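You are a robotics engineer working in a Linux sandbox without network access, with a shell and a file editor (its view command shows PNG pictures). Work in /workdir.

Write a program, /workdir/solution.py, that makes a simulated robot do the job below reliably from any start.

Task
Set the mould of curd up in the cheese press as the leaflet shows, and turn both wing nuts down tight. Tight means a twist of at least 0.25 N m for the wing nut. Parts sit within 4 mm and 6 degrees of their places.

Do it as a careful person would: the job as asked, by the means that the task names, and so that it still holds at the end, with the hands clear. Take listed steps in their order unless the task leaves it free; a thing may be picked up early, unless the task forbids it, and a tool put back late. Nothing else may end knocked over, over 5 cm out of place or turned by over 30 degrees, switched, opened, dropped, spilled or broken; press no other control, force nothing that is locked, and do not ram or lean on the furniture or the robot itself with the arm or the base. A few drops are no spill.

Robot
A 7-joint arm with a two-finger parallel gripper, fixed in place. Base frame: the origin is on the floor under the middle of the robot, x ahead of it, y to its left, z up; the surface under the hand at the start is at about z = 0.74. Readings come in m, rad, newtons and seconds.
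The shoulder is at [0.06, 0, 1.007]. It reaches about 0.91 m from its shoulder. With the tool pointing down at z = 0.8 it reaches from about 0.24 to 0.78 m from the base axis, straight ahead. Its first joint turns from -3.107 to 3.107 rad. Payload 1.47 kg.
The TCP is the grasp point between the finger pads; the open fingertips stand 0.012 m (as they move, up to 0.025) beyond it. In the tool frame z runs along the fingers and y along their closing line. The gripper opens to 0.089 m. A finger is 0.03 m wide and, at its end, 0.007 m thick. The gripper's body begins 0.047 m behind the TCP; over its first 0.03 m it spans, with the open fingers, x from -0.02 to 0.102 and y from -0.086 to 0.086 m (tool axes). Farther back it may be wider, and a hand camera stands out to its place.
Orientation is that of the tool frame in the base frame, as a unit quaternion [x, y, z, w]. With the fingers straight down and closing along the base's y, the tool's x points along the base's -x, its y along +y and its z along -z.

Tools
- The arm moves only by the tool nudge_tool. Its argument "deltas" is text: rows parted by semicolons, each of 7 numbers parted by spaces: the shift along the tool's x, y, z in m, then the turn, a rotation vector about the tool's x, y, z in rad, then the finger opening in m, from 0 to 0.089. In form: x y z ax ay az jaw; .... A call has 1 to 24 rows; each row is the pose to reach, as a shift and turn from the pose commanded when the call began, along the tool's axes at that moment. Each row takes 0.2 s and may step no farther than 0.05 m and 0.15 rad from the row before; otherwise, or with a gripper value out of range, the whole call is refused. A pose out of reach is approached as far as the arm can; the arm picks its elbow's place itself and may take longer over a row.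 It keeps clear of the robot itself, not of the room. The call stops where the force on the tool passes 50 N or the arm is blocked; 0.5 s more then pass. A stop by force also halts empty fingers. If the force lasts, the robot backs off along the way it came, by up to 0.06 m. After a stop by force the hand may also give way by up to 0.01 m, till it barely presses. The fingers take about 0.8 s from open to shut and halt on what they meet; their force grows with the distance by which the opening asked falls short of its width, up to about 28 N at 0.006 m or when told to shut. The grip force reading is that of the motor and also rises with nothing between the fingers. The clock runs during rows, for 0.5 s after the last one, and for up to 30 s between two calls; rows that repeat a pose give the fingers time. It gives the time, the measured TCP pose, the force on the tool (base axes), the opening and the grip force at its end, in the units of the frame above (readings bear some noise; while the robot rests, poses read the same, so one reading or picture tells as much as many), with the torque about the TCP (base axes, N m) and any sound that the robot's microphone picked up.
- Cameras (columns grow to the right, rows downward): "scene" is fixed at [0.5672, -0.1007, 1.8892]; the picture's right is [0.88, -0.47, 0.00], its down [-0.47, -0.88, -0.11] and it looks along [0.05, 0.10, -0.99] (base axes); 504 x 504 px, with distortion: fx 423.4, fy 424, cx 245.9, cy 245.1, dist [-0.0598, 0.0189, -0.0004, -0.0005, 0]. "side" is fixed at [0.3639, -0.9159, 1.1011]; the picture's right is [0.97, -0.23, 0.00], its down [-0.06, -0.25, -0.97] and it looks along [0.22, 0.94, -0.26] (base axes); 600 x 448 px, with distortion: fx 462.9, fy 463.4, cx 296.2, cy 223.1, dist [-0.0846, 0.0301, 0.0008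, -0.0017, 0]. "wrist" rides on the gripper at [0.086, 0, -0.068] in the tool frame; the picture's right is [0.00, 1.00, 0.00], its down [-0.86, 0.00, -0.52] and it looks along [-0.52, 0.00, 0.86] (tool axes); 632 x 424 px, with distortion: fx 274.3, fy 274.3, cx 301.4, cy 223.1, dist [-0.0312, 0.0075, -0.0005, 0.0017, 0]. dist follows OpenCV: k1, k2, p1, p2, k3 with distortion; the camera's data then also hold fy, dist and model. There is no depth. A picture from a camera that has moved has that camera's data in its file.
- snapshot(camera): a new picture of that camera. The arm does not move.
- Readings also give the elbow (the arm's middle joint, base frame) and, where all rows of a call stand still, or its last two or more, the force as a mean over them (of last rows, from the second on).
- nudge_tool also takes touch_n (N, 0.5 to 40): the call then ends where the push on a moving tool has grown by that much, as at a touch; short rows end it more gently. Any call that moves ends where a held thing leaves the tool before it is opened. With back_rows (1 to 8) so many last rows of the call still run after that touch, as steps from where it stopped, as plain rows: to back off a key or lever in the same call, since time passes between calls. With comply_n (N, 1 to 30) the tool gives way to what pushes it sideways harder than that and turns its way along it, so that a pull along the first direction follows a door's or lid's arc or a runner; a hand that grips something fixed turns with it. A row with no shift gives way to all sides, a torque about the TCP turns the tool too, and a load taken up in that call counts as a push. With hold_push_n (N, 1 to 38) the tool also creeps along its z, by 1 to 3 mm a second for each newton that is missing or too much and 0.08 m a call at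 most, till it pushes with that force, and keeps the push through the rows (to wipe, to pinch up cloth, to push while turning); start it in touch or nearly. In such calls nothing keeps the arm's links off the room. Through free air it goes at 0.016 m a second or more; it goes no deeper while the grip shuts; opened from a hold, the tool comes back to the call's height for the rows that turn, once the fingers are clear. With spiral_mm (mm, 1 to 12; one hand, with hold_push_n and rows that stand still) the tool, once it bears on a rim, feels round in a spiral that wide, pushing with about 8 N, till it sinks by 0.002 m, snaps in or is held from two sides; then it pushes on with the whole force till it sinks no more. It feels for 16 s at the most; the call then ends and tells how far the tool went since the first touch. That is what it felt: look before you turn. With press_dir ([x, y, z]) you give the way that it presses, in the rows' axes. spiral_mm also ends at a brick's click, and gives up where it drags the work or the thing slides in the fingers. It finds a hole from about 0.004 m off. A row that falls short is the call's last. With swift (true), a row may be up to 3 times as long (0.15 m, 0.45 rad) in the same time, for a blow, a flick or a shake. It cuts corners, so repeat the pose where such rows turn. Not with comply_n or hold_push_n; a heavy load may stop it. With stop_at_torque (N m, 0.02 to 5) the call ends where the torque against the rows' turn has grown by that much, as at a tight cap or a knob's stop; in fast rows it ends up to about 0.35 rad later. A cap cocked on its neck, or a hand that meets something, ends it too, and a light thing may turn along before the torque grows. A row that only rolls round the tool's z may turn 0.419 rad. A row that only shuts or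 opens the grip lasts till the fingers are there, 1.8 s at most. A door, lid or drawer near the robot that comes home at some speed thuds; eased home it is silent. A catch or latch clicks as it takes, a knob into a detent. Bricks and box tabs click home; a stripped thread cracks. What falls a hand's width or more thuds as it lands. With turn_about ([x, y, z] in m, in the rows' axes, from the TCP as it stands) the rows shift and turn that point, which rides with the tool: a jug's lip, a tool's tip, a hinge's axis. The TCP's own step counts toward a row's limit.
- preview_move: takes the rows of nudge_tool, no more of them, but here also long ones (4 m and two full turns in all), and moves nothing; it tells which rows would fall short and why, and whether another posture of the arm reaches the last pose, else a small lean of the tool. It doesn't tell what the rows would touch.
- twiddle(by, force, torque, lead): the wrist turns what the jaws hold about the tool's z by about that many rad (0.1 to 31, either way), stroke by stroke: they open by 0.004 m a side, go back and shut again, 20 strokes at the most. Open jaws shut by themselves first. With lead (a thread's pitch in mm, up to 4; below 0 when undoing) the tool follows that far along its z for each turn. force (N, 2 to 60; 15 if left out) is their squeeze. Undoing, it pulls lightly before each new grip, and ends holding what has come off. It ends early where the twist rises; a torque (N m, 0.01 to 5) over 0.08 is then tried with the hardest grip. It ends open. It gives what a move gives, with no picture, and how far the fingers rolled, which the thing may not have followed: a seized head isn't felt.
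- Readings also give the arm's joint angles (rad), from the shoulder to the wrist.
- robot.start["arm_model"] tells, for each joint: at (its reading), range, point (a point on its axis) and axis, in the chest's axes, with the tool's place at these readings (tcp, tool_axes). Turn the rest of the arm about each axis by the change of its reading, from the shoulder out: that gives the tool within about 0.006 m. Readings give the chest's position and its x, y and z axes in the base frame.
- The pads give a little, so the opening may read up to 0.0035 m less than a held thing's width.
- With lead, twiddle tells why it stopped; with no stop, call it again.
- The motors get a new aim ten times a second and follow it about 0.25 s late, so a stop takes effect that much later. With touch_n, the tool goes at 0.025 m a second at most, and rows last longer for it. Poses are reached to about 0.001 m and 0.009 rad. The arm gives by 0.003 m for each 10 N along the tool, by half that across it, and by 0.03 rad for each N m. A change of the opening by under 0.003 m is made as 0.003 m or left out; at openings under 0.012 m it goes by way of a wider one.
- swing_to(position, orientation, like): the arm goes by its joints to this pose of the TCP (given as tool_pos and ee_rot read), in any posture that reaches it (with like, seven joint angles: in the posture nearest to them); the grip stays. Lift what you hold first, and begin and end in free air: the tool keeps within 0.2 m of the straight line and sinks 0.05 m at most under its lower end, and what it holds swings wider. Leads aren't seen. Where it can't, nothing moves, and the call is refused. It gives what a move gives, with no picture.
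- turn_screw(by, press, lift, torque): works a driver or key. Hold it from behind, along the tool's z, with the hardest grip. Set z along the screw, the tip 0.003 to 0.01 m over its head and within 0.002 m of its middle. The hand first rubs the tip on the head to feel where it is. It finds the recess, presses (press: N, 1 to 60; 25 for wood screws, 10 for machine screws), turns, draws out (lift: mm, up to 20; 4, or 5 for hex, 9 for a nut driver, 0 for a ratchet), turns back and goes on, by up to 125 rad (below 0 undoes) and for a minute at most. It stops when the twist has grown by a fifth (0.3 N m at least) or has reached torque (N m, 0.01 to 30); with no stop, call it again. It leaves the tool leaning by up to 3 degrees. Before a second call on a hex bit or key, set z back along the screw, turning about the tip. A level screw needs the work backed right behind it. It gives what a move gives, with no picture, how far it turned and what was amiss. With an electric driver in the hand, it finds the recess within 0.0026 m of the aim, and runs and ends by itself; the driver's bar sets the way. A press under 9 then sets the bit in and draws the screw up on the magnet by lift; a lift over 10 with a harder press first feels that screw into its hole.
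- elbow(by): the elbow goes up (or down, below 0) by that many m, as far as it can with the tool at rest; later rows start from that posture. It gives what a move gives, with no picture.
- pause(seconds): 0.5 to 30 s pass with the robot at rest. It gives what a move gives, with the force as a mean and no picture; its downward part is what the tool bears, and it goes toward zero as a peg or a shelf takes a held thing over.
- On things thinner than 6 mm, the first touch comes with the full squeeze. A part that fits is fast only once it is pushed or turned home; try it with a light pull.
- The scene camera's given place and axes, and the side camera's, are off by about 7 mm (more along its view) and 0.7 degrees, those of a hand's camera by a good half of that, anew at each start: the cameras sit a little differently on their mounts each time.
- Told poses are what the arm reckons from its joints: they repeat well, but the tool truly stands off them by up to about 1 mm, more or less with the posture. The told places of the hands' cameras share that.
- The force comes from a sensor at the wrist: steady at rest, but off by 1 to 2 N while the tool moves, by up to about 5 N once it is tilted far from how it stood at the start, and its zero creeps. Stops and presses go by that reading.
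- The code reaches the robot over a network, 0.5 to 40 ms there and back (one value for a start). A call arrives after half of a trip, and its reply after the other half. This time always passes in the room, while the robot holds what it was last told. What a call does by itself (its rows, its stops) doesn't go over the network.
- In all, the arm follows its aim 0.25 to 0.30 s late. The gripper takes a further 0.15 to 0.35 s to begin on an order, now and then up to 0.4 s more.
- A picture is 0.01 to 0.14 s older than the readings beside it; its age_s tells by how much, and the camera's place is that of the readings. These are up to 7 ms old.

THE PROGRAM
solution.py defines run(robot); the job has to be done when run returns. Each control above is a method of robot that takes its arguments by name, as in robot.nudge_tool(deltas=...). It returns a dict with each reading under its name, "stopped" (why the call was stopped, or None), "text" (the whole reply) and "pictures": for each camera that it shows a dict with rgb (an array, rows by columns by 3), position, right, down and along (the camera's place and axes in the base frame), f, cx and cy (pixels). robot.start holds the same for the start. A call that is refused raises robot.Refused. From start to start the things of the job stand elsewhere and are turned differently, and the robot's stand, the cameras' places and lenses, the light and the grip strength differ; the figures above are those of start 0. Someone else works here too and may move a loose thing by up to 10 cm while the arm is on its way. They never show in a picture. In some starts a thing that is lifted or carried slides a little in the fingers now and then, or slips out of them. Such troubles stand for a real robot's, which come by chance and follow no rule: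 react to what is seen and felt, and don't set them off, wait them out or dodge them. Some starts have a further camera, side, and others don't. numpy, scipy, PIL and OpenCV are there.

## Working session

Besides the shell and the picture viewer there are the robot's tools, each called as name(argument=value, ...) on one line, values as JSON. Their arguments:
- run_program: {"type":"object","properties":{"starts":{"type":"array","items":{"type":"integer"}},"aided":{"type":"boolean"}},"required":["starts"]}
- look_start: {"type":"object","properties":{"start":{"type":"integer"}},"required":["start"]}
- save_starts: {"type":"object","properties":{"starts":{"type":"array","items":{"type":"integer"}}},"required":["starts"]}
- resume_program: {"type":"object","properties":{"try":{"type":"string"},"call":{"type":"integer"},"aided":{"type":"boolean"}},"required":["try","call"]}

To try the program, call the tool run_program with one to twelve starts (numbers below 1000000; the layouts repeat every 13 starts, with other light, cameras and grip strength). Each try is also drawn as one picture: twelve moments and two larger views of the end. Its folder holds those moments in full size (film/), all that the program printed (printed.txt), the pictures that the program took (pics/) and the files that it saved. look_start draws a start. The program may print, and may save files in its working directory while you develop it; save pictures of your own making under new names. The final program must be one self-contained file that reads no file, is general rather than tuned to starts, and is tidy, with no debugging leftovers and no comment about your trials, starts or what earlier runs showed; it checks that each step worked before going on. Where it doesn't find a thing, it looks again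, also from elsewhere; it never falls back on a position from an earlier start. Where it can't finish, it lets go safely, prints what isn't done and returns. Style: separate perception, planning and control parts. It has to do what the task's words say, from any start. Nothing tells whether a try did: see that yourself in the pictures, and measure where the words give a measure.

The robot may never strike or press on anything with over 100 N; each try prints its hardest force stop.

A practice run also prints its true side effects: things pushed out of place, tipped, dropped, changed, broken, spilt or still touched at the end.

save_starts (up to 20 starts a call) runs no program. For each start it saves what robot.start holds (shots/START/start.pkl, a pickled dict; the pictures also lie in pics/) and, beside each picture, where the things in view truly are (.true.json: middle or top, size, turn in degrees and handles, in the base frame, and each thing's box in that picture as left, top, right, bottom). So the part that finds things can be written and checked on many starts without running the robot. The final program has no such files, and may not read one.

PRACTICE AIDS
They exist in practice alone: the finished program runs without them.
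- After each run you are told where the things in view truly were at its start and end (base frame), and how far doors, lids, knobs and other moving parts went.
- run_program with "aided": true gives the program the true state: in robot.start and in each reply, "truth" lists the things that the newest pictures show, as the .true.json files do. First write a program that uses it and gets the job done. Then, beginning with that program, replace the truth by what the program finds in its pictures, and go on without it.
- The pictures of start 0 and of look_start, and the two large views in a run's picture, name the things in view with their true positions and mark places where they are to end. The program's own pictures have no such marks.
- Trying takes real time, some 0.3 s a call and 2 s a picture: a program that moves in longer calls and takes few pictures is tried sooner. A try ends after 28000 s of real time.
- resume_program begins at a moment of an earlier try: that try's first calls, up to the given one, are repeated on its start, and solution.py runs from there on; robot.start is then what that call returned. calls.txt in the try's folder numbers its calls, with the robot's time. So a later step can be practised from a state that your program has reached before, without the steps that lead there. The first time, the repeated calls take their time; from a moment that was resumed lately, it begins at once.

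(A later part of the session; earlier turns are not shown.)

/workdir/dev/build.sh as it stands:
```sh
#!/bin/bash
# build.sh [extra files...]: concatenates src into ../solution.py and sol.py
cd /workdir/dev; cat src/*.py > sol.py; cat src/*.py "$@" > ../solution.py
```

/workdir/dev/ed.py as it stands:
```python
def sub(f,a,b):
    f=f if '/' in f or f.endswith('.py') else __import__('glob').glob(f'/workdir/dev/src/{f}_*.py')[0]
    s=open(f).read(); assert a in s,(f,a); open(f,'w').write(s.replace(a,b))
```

```bash
cd /workdir/dev && cat src/36_scene.py src/70_job.py
```

```text
class Scene:
    """The things that have been seen, and where they are."""
    SURE = 0.55         # the share of a thing's edges that has to be seen to find it
    LIKELY = 0.35       # and to confirm it where it is expected
    CLEARLY = 0.15      # by how much it has to be greater to show that a thing has shifted
    NEAR = (8, 5, 3, 2)

    def __init__(self, eye, table):
        self.eye, self.table = eye, table
        self.press = None
        self.loose, self.seated, self.pegs = [], [], []
        self.last_seen = {}     # for each shape, the place at which one was last lost sight of
        self.footing = []       # points of the table on which something has been seen to stand

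    def things(self, but=None):
        everything = self.press, *self.seated, *self.loose, *self.pegs
        return [thing for thing in everything if thing not in (but, None)]

    def stock(self, shape):
        return [thing for thing in self.loose if thing.shape is shape]

    def forget(self, thing):
        """Notes that it is no longer known how and just where a thing lies."""
        self.loose = [other for other in self.loose if other is not thing]
        self.seated = [other for other in self.seated if other is not thing]
        self.last_seen[thing.shape] = thing.middle

    def on_table(self, place):
        hull = cv2.convexHull(np.float32(self.footing))
        return cv2.pointPolygonTest(hull, (float(place[0]), float(place[1])), False) >= 0

    def ground(self, place):
        """The height of the top on which a loose thing would stand there."""
        foot = np.array([[place[0], place[1], self.table + MM]])
        tops = {BOARD: BOARD.height, PRESS: PLATE_TOP}
        return self.table + max([tops[thing.shape] for thing in self.things()
                                 if thing.shape in tops and thing.distance(foot)[0] < 0], default=0)

    def _credible(self, shape, fits):
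        """The fits that are sure and lie in no known thing, the best first."""
        return [fit for fit in sorted(fits, key=lambda fit: -fit.evidence)
                if fit.share >= self.SURE and not any(map(Thing(shape, fit.pose).overlaps, self.things()))]

    def standing(self, shape, pictures, centre, radius):
        """The fits of such things that stand level in free places within the radius."""
        small = shape.radius < BOARD.radius / 2
        fits = []
        for top in (0, BOARD.height, PLATE_TOP) if small else (0,):
            middle = np.array([centre[0], centre[1], self.table + top])
            fits += self.eye.search(shape, pictures, middle, radius, self.things())
        return self._credible(shape, [fit for fit in fits
                                      if abs(self.ground(fit.pose[:3, 3]) - fit.pose[2, 3]) < MM])

    def lying(self, shape, picture, centre, radius):
        """The fits of such things that lie in any way, on the table or on other things."""
        look, spacing, spots = FALLEN.get(shape, shape), 0.08, []
        skins = np.vstack([thing.skin for thing in self.things() if thing.shape is not LEAFLET])
        span = np.arange(-int(radius / spacing), int(radius / spacing) + 1) * spacing
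        for x, y in product(centre[0] + span, centre[1] + span):
            heights = skins[np.abs(skins[:, :2] - [x, y]).max(axis=1) < spacing / 2, 2] - self.table
            spots += [np.array([x, y, self.table + 0.004 + 0.03 * level])
                      for level in {0, *np.rint(heights / 0.03)}]
        return self._credible(shape, [self.eye.measure_fallen(look, rough, [picture], self.things(), 3)
                                      for rough in self.eye.propose_fallen(look, picture, spots, spacing)[:40]])

    def discover(self, shape, pictures, centre, radius, most):
        """Adds standing things of the shape, as far as they are seen, till there are so many."""
        if len(self.stock(shape)) >= most:
            return
        for fit in self.standing(shape, pictures, centre, radius):
            thing = Thing(shape, fit.pose)
            if shape is LEAFLET and not self._faces_robot(thing, pictures):
                continue
            if len(self.stock(shape)) < most and not any(map(thing.overlaps, self.loose)):
                self.loose.append(thing)
                self.footing.append(thing.place[:2])

    def _faces_robot(self, leaflet, pictures):
        white = self.eye.paleness(leaflet.skin[::20], pictures) > 0.5
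        return white and leaflet.pose[:2, 1] @ unit(leaflet.place[:2]) > 0.3

    def suspects(self, shape, picture, centre):
        """The places where one picture seems to show one more such thing, the likeliest first."""
        fits = self.standing(shape, [picture], centre, 0.2) + self.lying(shape, picture, centre, 0.2)
        places = []
        for fit in sorted(fits, key=lambda fit: -fit.share * fit.evidence):
            place = apply(fit.pose, shape.middle)
            if all(length(place - other) > 0.03 for other in places):
                places.append(place)
        return places

    def _borne_out(self, thing, pictures):
        """Whether a thing rests on something and shows in more than one picture."""
        skin, others = thing.skin, self.things()
        gap = min(skin[:, 2].min() - self.table, *(other.distance(skin).min() for other in others))
        shares = [self.eye.measure(thing.look, thing.pose, [picture], others, reaches=(2,)).share
                  for picture in pictures]
        return abs(gap) < 0.005 and sorted(shares)[-2] > (self.LIKELY + self.SURE) / 2

    def examine(self, shape, pictures, place):
        """Adds and gives the thing at a place, if close pictures from several sides bear it out."""
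        look, others = FALLEN.get(shape, shape), self.things()
        fits = [self.eye.measure_fallen(look, fit.pose, pictures, others, 3)
                for picture in pictures for fit in self.lying(shape, picture, place, 0)[:3]]
        if fits:
            fits.append(self.eye.measure_fallen(look, best_of(fits).pose, pictures, others, 25))
        finds = [(fit.share, Thing(shape, fit.pose)) for fit in self.standing(shape, pictures, place, 0.04)[:1]]
        for fit in self._credible(shape, fits)[:1]:
            thing = Thing(shape, fit.pose, fallen=True)
            finds.append((fit.share - np.interp(thing.lean, (0.1, 0.2, 0.7), (0.3, 0.06, 0)), thing))
        for _, thing in sorted(finds, key=lambda find: -find[0]):
            if self._borne_out(thing, pictures):
                self.loose.append(thing)
                return thing
        return None

    def in_view(self, thing, picture):
        return self.eye.exposed(thing, picture, self.things(but=thing)) > 0.7

    def refresh(self, picture):
        """Measures the loose things in view anew, and follows those that have been moved."""
        for thing in [thing for thing in self.loose if thing.shape is not LEAFLET and not thing.fallen]:
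            if self.in_view(thing, picture) and not self.confirm(thing, [picture], self.SURE):
                self.loose.remove(thing)
                elsewhere = self.standing(thing.shape, [picture], thing.place, 0.13)
                thing.pose = elsewhere[0].pose if elsewhere else thing.pose
                self.loose.append(thing)

    def confirm(self, thing, pictures, least=LIKELY):
        """Measures a thing where it is expected. Tells whether it is there."""
        fit = best_of(self.eye.measure(look, thing.pose, pictures, self.things(but=thing), reaches=reaches)
                      for look in {thing.shape, thing.look} for reaches in (self.NEAR, self.NEAR[-2:]))
        if fit.share >= least:
            thing.pose = fit.pose
        return fit.share >= least

    def confirm_press(self, picture, held=()):
        """Measures the press anew. Tells whether it is still there or close by."""
        old, others = self.press.pose, [*self.things(but=self.press), *held]
        still = self.eye.measure(PRESS, old, [picture], others, (0.5 * MM, 0.5 * MM, 0, 0, 0, 0.002), (2, 2))
        shifted = self.eye.measure(PRESS, old, [picture], others, reaches=(12, *self.NEAR))
        if shifted.share > max(still.share + self.CLEARLY, self.SURE):
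            self._move_press(shifted.pose)
            return True
        if still.share >= self.LIKELY:
            self._move_press(moved(still.pose, (old - still.pose)[:3, 3] / 2))
        return still.share >= 0.8 * self.LIKELY

    def follow_press(self, pictures, held=()):
        """Looks for the press all round its last place. Tells whether it was found."""
        others = [*self.loose, *held]
        roughs = [fit.pose for fit in self.eye.search(PRESS, pictures, self.press.place, 0.15, others)]
        fit = best_of(self.eye.measure(PRESS, rough, pictures, others + self._filling(rough))
                      for rough in (self.press.pose, *roughs))
        if fit.share >= self.LIKELY:
            self._move_press(fit.pose)
        return fit.share >= self.LIKELY

    def _filling(self, new):
        """The seated parts as they would stand with the press in a new pose."""
        return [Thing(thing.shape, new @ inverse(self.press.pose) @ thing.pose) for thing in self.seated]

    def _move_press(self, new):
        for thing, shifted in zip(self.seated, self._filling(new)):
            thing.pose = shifted.pose
        self.press.pose = new

    def follow_turn(self, thing, picture):
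        """Measures how a thing is turned about its upright axis. Gives its place, if that is sure."""
        fit = best_of(self.eye.measure(thing.shape, pose(thing.place, yaw * UP), [picture])
                      for yaw in np.arange(0, thing.shape.period, 0.2))
        if fit.share >= self.LIKELY:
            thing.pose = pose(thing.place, yaw_of(fit.pose) * UP)
        return fit.pose[:3, 3] if fit.share >= self.SURE else None

    def follow_slide(self, load, picture):
        """Corrects the pose of the held thing if it has clearly slid in the fingers."""
        still = self.eye.in_hand(load, picture, 0, (2, 2))
        slid = best_of(self.eye.in_hand(load, picture, slide * MM, self.NEAR) for slide in (0, 4, 8, 12))
        if slid.share > max(1.8 * still.share, self.LIKELY + 0.1):
            load.pose = slid.pose


# ======================================================================================
# Control: the job
# ======================================================================================

class Job:
    TABLE = 0.74                # roughly; it is measured along with the press
    MOST_MISHAPS = 30
    MOST_HANDLINGS = 14         # of parts for one step

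    def __init__(self, robot):
        self.scene = Scene(Eye(), self.TABLE)
        self.hand = Hand(Arm(robot), self.scene)
        self.scout = Scout(self.hand)
        self.fitter = Fitter(self.hand, self.scout)
        self.tightener = Tightener(self.fitter)
        self.steps = leaflet_steps()
        self.handlings = Counter()
        self.tight = False

    def open_steps(self):
        return [step for step in self.steps if not step.part]

    def advance(self):
        """Does the first open step, or brings a part for it into a better position."""
        steps = self.open_steps()
        for shape, count in Counter(step.shape for step in steps).items():
            while len(self.scene.stock(shape)) < count:
                self.scout.find(shape)
        self.handlings[steps[0]] += 1
        if self.handlings[steps[0]] > self.MOST_HANDLINGS:
            raise Failure(f"the {steps[0].shape.name} could not be brought to its seat")
        self.hand.unwind()
        if self.fitter.fetch(steps[0]):
            (self.tightener.start if steps[0].shape is NUT else self.fitter.seat)(steps[0])

    def recover(self):
        """Frees the hand. If a part has fallen near the press, looks what has become of the seats."""
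        fell_from = self.hand.load and self.hand.held().middle
        if self.fitter.back_off() and length((fell_from - self.scene.press.place)[:2]) < 0.2:
            current = self.open_steps()[0]
            for step in self.steps[:2] if current.shape in (TRAY, MOULD) else ():
                if step.part:
                    self.scout.check_seat(step)
            near = length((fell_from - apply(self.scene.press.pose, (*current.at, 0)))[:2]) < 0.04
            if near and current is self.open_steps()[0] and current.shape is not NUT:
                self.scout.check_seat(current)

    def work(self):
        """Does all that is still to be done."""
        if not self.scene.press:
            self.scout.survey()
        while self.open_steps():
            self.advance()
        if not self.tight:
            self.tightener.tighten([step for step in self.steps if step.shape is NUT])
            self.tight = True
        self.stand_clear()

    def stand_clear(self):
        """Takes the hand away, and makes sure of the cup, the one part that the nuts do not clamp."""
        cup = self.steps[0]
        clear = self.hand.overview(self.hand.arm.reach.bearing(self.scene.press.place), 0.42)
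        self.hand.travel(clear)
        self.scout.verify(cup, self.hand.arm.picture())
        self.hand.travel(clear)
        if not cup.part:
            raise Failure(f"the {cup.shape.name} has left its place")

    def finish(self):
        for mishaps in range(self.MOST_MISHAPS):
            try:
                if mishaps:
                    self.recover()
                return self.work()
            except Mishap as mishap:
                print(f"Trying again: {mishap}.")
        raise Failure("too much went wrong")

    def give_up(self, reason):
        """Lets go safely and tells what is not done."""
        try:
            self.fitter.back_off()
        except (Mishap, Failure) as trouble:
            print(f"The hand could not be cleared: {trouble}.")
        missing = [f"{step.shape.name} not seated" for step in self.open_steps()]
        print(f"Not done, since {reason}: {', '.join(missing + ['wing nuts not tight'] * (not self.tight))}.")


def run(robot):
    job = Job(robot)
    try:
        job.finish()
    except Exception as reason:     # whatever has gone wrong, the hand has to let go safely
        job.give_up(reason)
    else:
        twists = " and ".join(f"{twist:.2f}" for twist in job.tightener.twists.values())
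        print(f"The press is set up, and its wing nuts stand a twist of {twists} N m.")
```

```bash
cd /workdir/dev && cat src/60_skills.py
```

```text
# ======================================================================================
# Control: skills
# ======================================================================================

class Scout:
    """Moves the camera about to find the things."""
    LARGE = {BOARD: 1, TRAY: 1, BAR: 2, MOULD: 1, FOLLOWER: 1, BLOCK: 1, CUP: 1, LEAFLET: 1}
    SMALL = {WASHER: 2, NUT: 2, SPRING: 2}

    def __init__(self, hand):
        self.hand, self.arm, self.scene, self.eye = hand, hand.arm, hand.scene, hand.scene.eye
        self.middle = self.arm.reach.place(0.1, 0.54, self.scene.table)
        self.examined = []      # the places at which the thing that is sought was not

    def survey(self):
        self.arm.lift(max(self.scene.table + 0.36 - self.arm.tool[2, 3], 0.0), stride=0.03)
        wide = self._sweep((-28, 8, 40))
        self.eye.align_on_fingers(wide)
        if not self._take_stock(wide):
            self._take_stock(wide + self._sweep((-50, -10, 25, 60)))
        if not self.scene.press:
            raise Failure("the press is nowhere to be seen")
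        for board in self.scene.stock(BOARD):
            close = [self.look_at(board.place, 0.16)]
            for shape, count in self.SMALL.items():
                self.scene.discover(shape, close, board.place, 0.2, count)
        self.scene.pegs = [Thing(PEG, spring.pose) for spring in self.scene.stock(SPRING)]

    def _sweep(self, degrees):
        first, *rest = sorted(np.array(degrees) * DEG, reverse=bool(self.arm.tool[1, 3] > 0))
        self.arm.swing(self.hand.overview(first))
        pictures = [self.arm.picture()]
        for bearing in rest:
            self.arm.go(self.hand.overview(bearing))
            pictures.append(self.arm.picture())
        return pictures

    def _take_stock(self, wide):
        """Finds the press and the large things. Tells whether none is missing."""
        if not self.scene.press and not self._find_press(wide):
            return False
        for shape, count in self.LARGE.items():
            self.scene.discover(shape, wide, self.middle, 0.6, count)
        return all(len(self.scene.stock(shape)) == count for shape, count in self.LARGE.items())

    def _find_press(self, wide):
        """Finds the press, and with it how the camera sits on the hand."""
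        fits = self.eye.search(PRESS, wide, self.middle, 0.4)
        if not fits or best_of(fits).share < 0.2:
            return False
        rough, close = best_of(fits).pose, []
        for azimuth in self.arm.reach.bearing(rough[:3, 3]) + np.array([100, 0, -100]) * DEG:
            self.arm.go(self.arm.reach.within(tool_pose(apply(rough, (0, -0.03, 0.3)), azimuth)))
            close.append(self.arm.picture())
        fit = self.eye.calibrate(rough, wide + close)
        if fit.share >= Scene.SURE:
            self.scene.press, self.scene.table = Thing(PRESS, fit.pose), fit.pose[2, 3]
        return fit.share >= Scene.SURE

    def look_at(self, place, height):
        """A picture of a place with the fingers so high over the table, or as much higher as they must be."""
        self.hand.unwind()
        opening = self.arm.opening if self.hand.load else WIDE_OPEN
        self.hand.travel(self.hand.pilot.viewpoint(place, self.scene.table + height, opening))
        self.arm.set_jaws(opening)
        return self.arm.picture()

    def close_ups(self, place):
        """Pictures of a place from three sides."""
        turn = pose(place, self.arm.reach.bearing(place) * UP)
        return [self.look_at(spot, place[2] - self.scene.table + 0.09)
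                for spot in apply(turn, [(0.02, -0.07, 0), (-0.07, 0, 0), (0.02, 0.07, 0)])]

    def find(self, shape):
        """Looks for one more such thing: where one was last seen, round about, then all over the table."""
        scene, reach = self.scene, self.arm.reach
        near = scene.last_seen.get(shape, self.middle)
        around = [near + 0.12 * heading(reach.bearing(near) + turn) for turn in np.array([60, 180, 300]) * DEG]
        farther = [reach.place(bearing, radius, scene.table) for radius in (0.42, 0.68)
                   for bearing in spaced(-0.85, 0.95, 0.25 / radius)]
        for spot in [near, *around, *sorted(farther, key=lambda spot: length(spot - near))]:
            picture = self.look_at(np.array([*spot[:2], scene.table]), 0.18)
            if length((spot - scene.press.place)[:2]) < 0.22:
                self.check_press(picture)
            scene.refresh(picture)
            places = [place for place in scene.suspects(shape, picture, spot)
                      if sum(length(place - other) < 0.03 for other in self.examined) < 2]
            for place in places[:2]:
                self.examined.append(place)
                if scene.examine(shape, self.close_ups(place), place):
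                    self.examined.clear()
                    return
        raise Failure(f"a {shape.name} is nowhere to be seen")

    def check_press(self, picture):
        """Makes sure where the press is; if the picture does not show it, from above. Tells whether it did."""
        held = [self.hand.held()] if self.hand.load else []
        if self.scene.confirm_press(picture, held):
            return True
        picture = self.look_at(apply(self.scene.press.pose, (0, -0.04, 0)), 0.33)
        if not self.scene.follow_press([picture], held and [self.hand.held()]):
            raise Mishap("the press is not to be seen where it was")
        return False

    def verify(self, step, picture):
        """Makes sure of a seated part, with a closer look if the picture leaves a doubt."""
        self.scene.confirm_press(picture)
        if not (self.scene.confirm(step.part, [picture]) and step.met_by(step.part, self.scene.press)):
            self.check_seat(step)

    def check_seat(self, step):
        """Looks from three sides whether the step's part sits in its place, and notes what it sees."""
        scene = self.scene
        pictures = self.close_ups(apply(step.seat(scene.press), step.shape.middle))
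        scene.follow_press(pictures)
        part = Thing(step.shape, step.seat(scene.press))
        if step.part:
            scene.forget(step.part)
        seen = scene.confirm(part, pictures, Scene.LIKELY if step.part else Scene.SURE)
        step.part = part if seen and step.met_by(part, scene.press) else None
        if seen:
            (scene.seated if step.part else scene.loose).append(part)


class Fitter:
    """Picks the parts up and puts them in their places."""
    LIFT = 0.028                # takes a part off a peg

    def __init__(self, hand, scout):
        self.hand, self.scout = hand, scout
        self.arm, self.scene, self.planner = hand.arm, hand.scene, Planner(hand.pilot)
        self.grasp = None

    def fetch(self, step):
        """Takes up a part for the step. Tells whether it is held so that it can be seated."""
        seat = step.seat(self.scene.press)
        thing = min(self.scene.stock(step.shape),
                    key=lambda thing: (not thing.fallen, length((thing.pose - seat)[:2, 3])))
        self.grasp = None
        try:
            self._approach(thing, step)
            self._take(thing)
        except Mishap:
            self.scene.forget(thing)
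            self.planner.failed += [self.grasp.tool] if self.grasp else []
            raise
        if not self.hand.rise(self.LIFT, force=15):
            raise Mishap(f"the {thing.shape.name} did not come up")
        if self.grasp.seat_turn is None:
            self.set_aside()
        return self.hand.load is not None

    def _approach(self, thing, step):
        """Brings the open hand over a thing, and follows it if it has been moved."""
        for attempt in range(5):
            grasp = (not thing.fallen and self.planner.grasp(thing, step)) or self.planner.pinch(thing)
            if grasp is None:
                raise Mishap(f"there is no way to grip the {thing.shape.name}")
            hover = raised(grasp.tool, self.planner.over(thing, grasp.tool, grasp.width))
            self.arm.set_jaws(min(grasp.opening, self.arm.opening))
            self.hand.travel(hover)
            if not attempt and self.hand.unwind(1.6):
                self.hand.travel(hover)
            self.arm.set_jaws(grasp.opening)
            planned, picture = thing.pose, self.arm.picture()
            self.scene.refresh(picture)
            if not self.scene.confirm(thing, [picture]):
                raise Mishap(f"the {thing.shape.name} was no longer where it had been")
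            if thing.fallen:
                if not alike(planned, thing.pose, 0.008, 0.3):
                    break
                thing.pose = planned
            if alike(planned, thing.pose, 0.006, 0.15):
                grasp.tool = thing.pose @ inverse(planned) @ grasp.tool
                self.grasp = grasp
                return
        raise Mishap(f"the {thing.shape.name} does not stay in its place")

    def _take(self, thing):
        """Goes down over the thing, closes the fingers on it and measures how it is held."""
        arm, scene, grasp = self.arm, self.scene, self.grasp
        depth, planned = self.planner.over(thing, grasp.tool, grasp.width) - 0.025, thing.pose
        arm.settle(raised(grasp.tool, depth))
        arm.lower([(depth - 0.005, 5 * MM), (depth, MM)], force=6)
        if not alike(arm.tool, grasp.tool, 2.5 * MM, 0.03):
            raise Mishap(f"the fingers met something at the {thing.shape.name}")
        if not thing.fallen:
            arm.settle(grasp.tool)
            if not scene.confirm(thing, [arm.picture()]) or not alike(planned, thing.pose, 0.004, 0.15):
                raise Mishap(f"the {thing.shape.name} was not between the fingers")
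        arm.set_jaws(max(grasp.width - (0.014 if thing.fallen else 0.008), 0))
        if not arm.opening + 2 * MM < arm.gap < grasp.width + (0.008 if thing.fallen else 0.002):
            raise Mishap(f"the fingers did not close on the {thing.shape.name}")
        thing.pose = grasp.tool @ grasp.hold
        if not thing.fallen:
            scene.confirm(thing, [arm.picture()])
        self.hand.load = Thing(thing.shape, inverse(arm.tool) @ thing.pose)
        scene.forget(thing)

    def line_up(self, step, turn):
        """Brings the held part to just over the mouth of its seat."""
        def aim(height):
            seat = raised(step.seat(self.scene.press), step.entry + height)
            return seat @ pose(turn=turn * UP) @ inverse(self.hand.load.pose)

        for _ in range(2):
            self.hand.travel(aim(self.planner.HOVER))
            picture = self.arm.picture()
            self.scene.follow_slide(self.hand.load, picture)
            if self.scout.check_press(picture) and alike(self.arm.tool, aim(self.planner.HOVER), 0.015, 0.1):
                break
        else:
            self.hand.travel(aim(self.planner.HOVER))
        self.arm.go(aim(3 * MM), stride=5 * MM, touch_n=6)
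        self.arm.settle(aim(3 * MM))

    def seat(self, step):
        """Lowers the held part into its seat, feeling for the mouth if it catches there, and lets go."""
        arm, scene = self.arm, self.scene
        self.line_up(step, self.grasp.seat_turn)
        beyond = 0.5 * MM if step.mouth == ROD_TOP else step.slack + 2 * MM

        def above():
            return self.hand.held().place[2] - scene.table - step.height

        for _ in range(4):
            way = above()
            arm.lower([(min(8 * MM, way), MM), (way - step.slack, 4 * MM), (way + beyond, MM)], force=4)
            if not self.hand.holds() or above() < step.slack / 2:
                break
            if above() > max(step.slack, step.entry - 4 * MM):
                arm.bear_down([arm.aim] * 3, 3, spiral_mm=3)
        if not self.hand.holds() or abs(above()) > step.slack:
            raise Mishap(f"the {step.shape.name} did not go down to its seat")
        step.part = Thing(step.shape, step.seat(scene.press))
        scene.seated.append(step.part)
        self._release()
        self.scout.verify(step, arm.picture())
        if not step.part:
            raise Mishap(f"the {step.shape.name} does not sit in its place")

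    def _release(self):
        """Lets go of the held thing and lifts the hand off it."""
        height = self.planner.over(self.hand.held(), self.arm.tool, self.grasp.width)
        self.arm.set_jaws(self.grasp.opening)
        self.hand.load = None
        self.arm.lift(height)
        if not alike(self.arm.tool, self.arm.aim, 2 * MM, 0.03):
            self.arm.count_from_here(np.ones(3))

    def set_aside(self):
        """Puts the held thing down on a free place of the table, upright if it can."""
        target = self.planner.aside(self.hand.load, self.grasp, self.arm.tool[:3, 3])
        if target is None:
            raise Failure(f"there is no room to put the {self.hand.load.shape.name} down")
        self.hand.travel(raised(target, 0.03))
        self.arm.lower([(0.022, 4 * MM), (0.036, MM)], force=3)
        self.scene.forget(self.hand.held())
        self._release()

    def back_off(self):
        """After a mishap, frees the hand and lifts it clear. Tells whether it had lost what it held."""
        arm, hand = self.arm, self.hand
        lost = hand.load is not None and not hand.holds()
        if hand.holds() and hand.rise(5 * MM, force=20):
            try:
                self.set_aside()
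            except Mishap:
                hand.unwind(1.6 if hand.holds() else np.inf)
                raise
            return False
        if hand.load:
            self.scene.forget(hand.held())
            hand.load = None
        arm.set_jaws(max(arm.opening, min(arm.gap + 0.012, WIDE_OPEN)))
        hand.rise(0.02, force=20)
        return lost


class Tightener:
    """Starts the wing nuts on their rods and turns them down, half a turn at a stroke."""
    PITCH = 1.5 * MM
    LEAD = PITCH / (2 * np.pi)
    TIGHT = 0.35                # N m at rest, with a margin over what is asked for
    STOP = 0.48                 # N m while turning
    WIDE = 0.064                # the opening at which the fingers pass the wings
    BRISK, GENTLE = 0.14, 0.05  # the roll in one row
    LAST_ROLL = -np.pi / 2

    def __init__(self, fitter):
        self.fitter, self.hand, self.arm, self.scene = fitter, fitter.hand, fitter.arm, fitter.scene
        self.hold = GRIPS[NUT].hold(0, 0, 0, 0)
        self.axes = {}          # for each nut's step, where its rod is felt to stand
        self.twists = {}        # and the twist that the nut last stood

    def start(self, step):
        """Puts the held nut on its rod, turns it till it has taken the thread, and runs it down."""
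        arm, hand = self.arm, self.hand
        for attempt in range(3):
            seat = step.seat(self.scene.press)
            self.fitter.line_up(step, arm.reach.bearing(seat[:3, 3]) - self.LAST_ROLL - yaw_of(seat))
            idle = arm.force[2]
            if not arm.lower([(0.011, 0.5 * MM)], force=4) or not hand.holds():
                break
            if attempt:
                arm.bear_down([arm.aim] * 3, 3, spiral_mm=2)
            arm.bear_down([arm.aim @ hand.load.pose @ pose(turn=-turn * UP) @ inverse(hand.load.pose)
                           for turn in spaced(0, np.pi, self.BRISK)[1:]], 3)
            nut = hand.held()
            if hand.holds() and self._stands_pull(idle):
                self.axes[step], self.twists[step] = nut.place[:2].copy(), 0.0
                nut.pose = pose((*step.seat(self.scene.press)[:2, 3], nut.place[2]), yaw_of(nut.pose) * UP)
                step.part, hand.load = nut, None
                self.scene.seated.append(nut)
                arm.set_jaws(self.WIDE)
                arm.count_from_here()
                self._run_down(step)
                arm.lift(0.03)
                return
        raise Mishap("the wing nut did not take the thread")

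    def _stands_pull(self, idle):
        """Pulls a little at a time. Tells whether the nut holds the hand back."""
        height = self.arm.tool[2, 3]
        for _ in range(7):
            self.arm.follow([raised(self.arm.aim, 0.8 * MM)] * 3)
            if self.arm.tool[2, 3] - height > 2.5 * MM:
                break
            if self.arm.force[2] < idle - 2:
                self.arm.follow([raised(self.arm.aim, -0.8 * MM)])
                return True
        return False

    def _run_down(self, step):
        """Turns the nut till it has come down to its washer or begins to bear."""
        down = step.seat(self.scene.press)[2, 3] + self.PITCH / 2
        while step.part.place[2] > down and self.twists[step] < self.TIGHT / 2:
            self._stroke(step, self.BRISK)

    def _tool(self, step, roll, height=0.0):
        place = np.append(self.axes[step], step.part.place[2] + height)
        return pose(place, (self.arm.reach.bearing(place) + roll) * UP) @ inverse(self.hold)

    def _first_roll(self, step):
        """The roll, far back, at which the wings lie between the fingers."""
        middle = Reach.MOST_ROLL - np.pi / 2
        return wrap(yaw_of(step.part.pose) - self.arm.reach.bearing(step.part.place) - middle, np.pi) + middle

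    def _stroke(self, step, pace):
        """Takes a new grip on the hub and turns it. Tells whether the nut is tight."""
        arm, nut, first = self.arm, step.part, self._first_roll(step)
        rolls = spaced(arm.reach.attitude(arm.aim)[1], first, self.BRISK)[1:]
        if arm.follow([self._tool(step, roll) for roll in rolls]):
            raise Mishap("the fingers met the wing nut")
        arm.settle(arm.aim, within=1.5 * MM)
        idle = arm.strain()
        arm.set_jaws(GRIPS[NUT].width - 0.008)
        if abs(arm.gap - GRIPS[NUT].width) > 0.004:
            raise Mishap("the fingers did not close on the wing nut's hub")
        self.axes[step] += 0.7 * (arm.strain() - idle).off_centre
        self._turn(step, first, pace, idle)
        strain, turned = arm.strain() - idle, first - arm.reach.attitude(arm.tool)[1]
        if turned > 0.75 * np.pi and strain.twist < self.TIGHT:
            self.axes[step] += 0.5 * strain.off_centre
        self.twists[step] = strain.twist
        nut.pose = moved(nut.pose, -turned * self.LEAD * UP, -turned * UP)
        arm.set_jaws(self.WIDE)
        return strain.twist >= self.TIGHT

    def _turn(self, step, first, pace, idle):
        """Rolls on as far as it can or till the nut is tight, through the jerks of a hub that slips."""
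        arm = self.arm
        for _ in range(12):
            now, twist = arm.reach.attitude(arm.aim)[1], (arm.strain() - idle).twist
            if now < self.LAST_ROLL + 0.07 or twist >= self.TIGHT:
                return
            rolls = [now - 0.01, now - 0.03, *spaced(now - 0.06, self.LAST_ROLL, pace * 1.06)]
            tools = [self._tool(step, roll, (roll - first) * self.LEAD) for roll in rolls[:arm.MOST_ROWS]]
            if arm.follow(tools, leeway=4, stop_at_torque=self.STOP - twist):
                self._lean_on(idle)

    def _lean_on(self, idle):
        """Raises the twist little by little, at rest, till it is as great as is wanted."""
        for _ in range(6):
            if (self.arm.strain() - idle).twist < self.TIGHT:
                self.arm.follow([self.arm.aim @ pose(turn=0.007 * UP)] * 3, leeway=4)

    def _visit(self, step):
        """Looks how a nut stands, then turns it on. Tells whether it is tight, and whether it was so before."""
        arm, nut = self.arm, step.part
        self.hand.travel(self._tool(step, self._first_roll(step), 0.035))
        arm.set_jaws(self.WIDE)
        picture = arm.picture()
        if not self.fitter.scout.check_press(picture):
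            self.axes[step] = nut.place[:2].copy()
            self.hand.travel(self._tool(step, self._first_roll(step), 0.035))
            picture = arm.picture()
        seen = self.scene.follow_turn(nut, picture)
        if seen is not None and length(seen[:2] - self.axes[step]) > 2 * MM:
            self.axes[step] = seen[:2].copy()
        arm.go(self._tool(step, self._first_roll(step), 0.03))
        arm.go(self._tool(step, self._first_roll(step)), stride=5 * MM, touch_n=6)
        height = nut.place[2]
        self._run_down(step)
        tight = any(self._stroke(step, self.GENTLE) for _ in range(2))
        arm.lift(0.035)
        return tight, tight and height - nut.place[2] < self.PITCH / 8

    def tighten(self, steps):
        """Turns the nuts by turns, till one is found still tight after the other has been made so."""
        steps, other_tight = sorted(steps, key=lambda step: -step.part.place[2]), False
        for visit in range(24):
            tight, was_tight = self._visit(steps[visit % 2])
            if was_tight and other_tight:
                return
            other_tight = tight
        raise Failure("the wing nuts do not get tight")
```

```bash
cd /workdir/dev && python - <<'EOF'
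from ed import sub
sub('36','''        return abs(gap) < 0.005 and sorted(shares)[-2] > (self.LIKELY + self.SURE) / 2
''','''        return abs(gap) < 0.005 and sorted(shares)[-2] > (0.6 if thing.fallen else 0.45)
''')
EOF
./build.sh && python -c "import ast;ast.parse(open('../solution.py').read())" && grep -n "print(\|open(\|truth\|imwrite\|\.save\|pickle\|^import\|^from" ../solution.py; python -m pyflakes ../solution.py 2>/dev/null | head; wc -l ../solution.py; sed -n 1,40p ../solution.py; cp -r src src_ctx8a
```

```text
7:from collections import Counter
8:from contextlib import suppress
9:from dataclasses import dataclass
10:from functools import lru_cache, partial
11:from itertools import product
13:import cv2
14:import numpy as np
15:from scipy.spatial.transform import Rotation
2237:                print(f"Trying again: {mishap}.")
2245:            print(f"The hand could not be cleared: {trouble}.")
2247:        print(f"Not done, since {reason}: {', '.join(missing + ['wing nuts not tight'] * (not self.tight))}.")
2258:        print(f"The press is set up, and its wing nuts stand a twist of {twists} N m.")
2258 ../solution.py
"""Sets a mould of curd up in a cheese press and turns its two wing nuts down tight.

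The file has five parts: geometry, models of the things, perception (wrist camera),
planning (reach, clearance, grasps, paths) and control (moves, skills, the job).
Lengths are in metres, angles in radians, poses are 4 x 4 matrices.
"""
from collections import Counter
from contextlib import suppress
from dataclasses import dataclass
from functools import lru_cache, partial
from itertools import product

import cv2
import numpy as np
from scipy.spatial.transform import Rotation

MM = 0.001
DEG = np.pi / 180
UP = np.array([0.0, 0.0, 1.0])


# ======================================================================================
# Geometry
# ======================================================================================

def pose(shift=(0, 0, 0), turn=(0, 0, 0)):
    """The pose with this position and this rotation vector."""
    matrix = np.eye(4)
    matrix[:3, :3] = cv2.Rodrigues(np.asarray(turn, float))[0]
    matrix[:3, 3] = shift
    return matrix


inverse = np.linalg.inv


def apply(matrix, points):
    return np.asarray(points, float) @ matrix[:3, :3].T + matrix[:3, 3]
```

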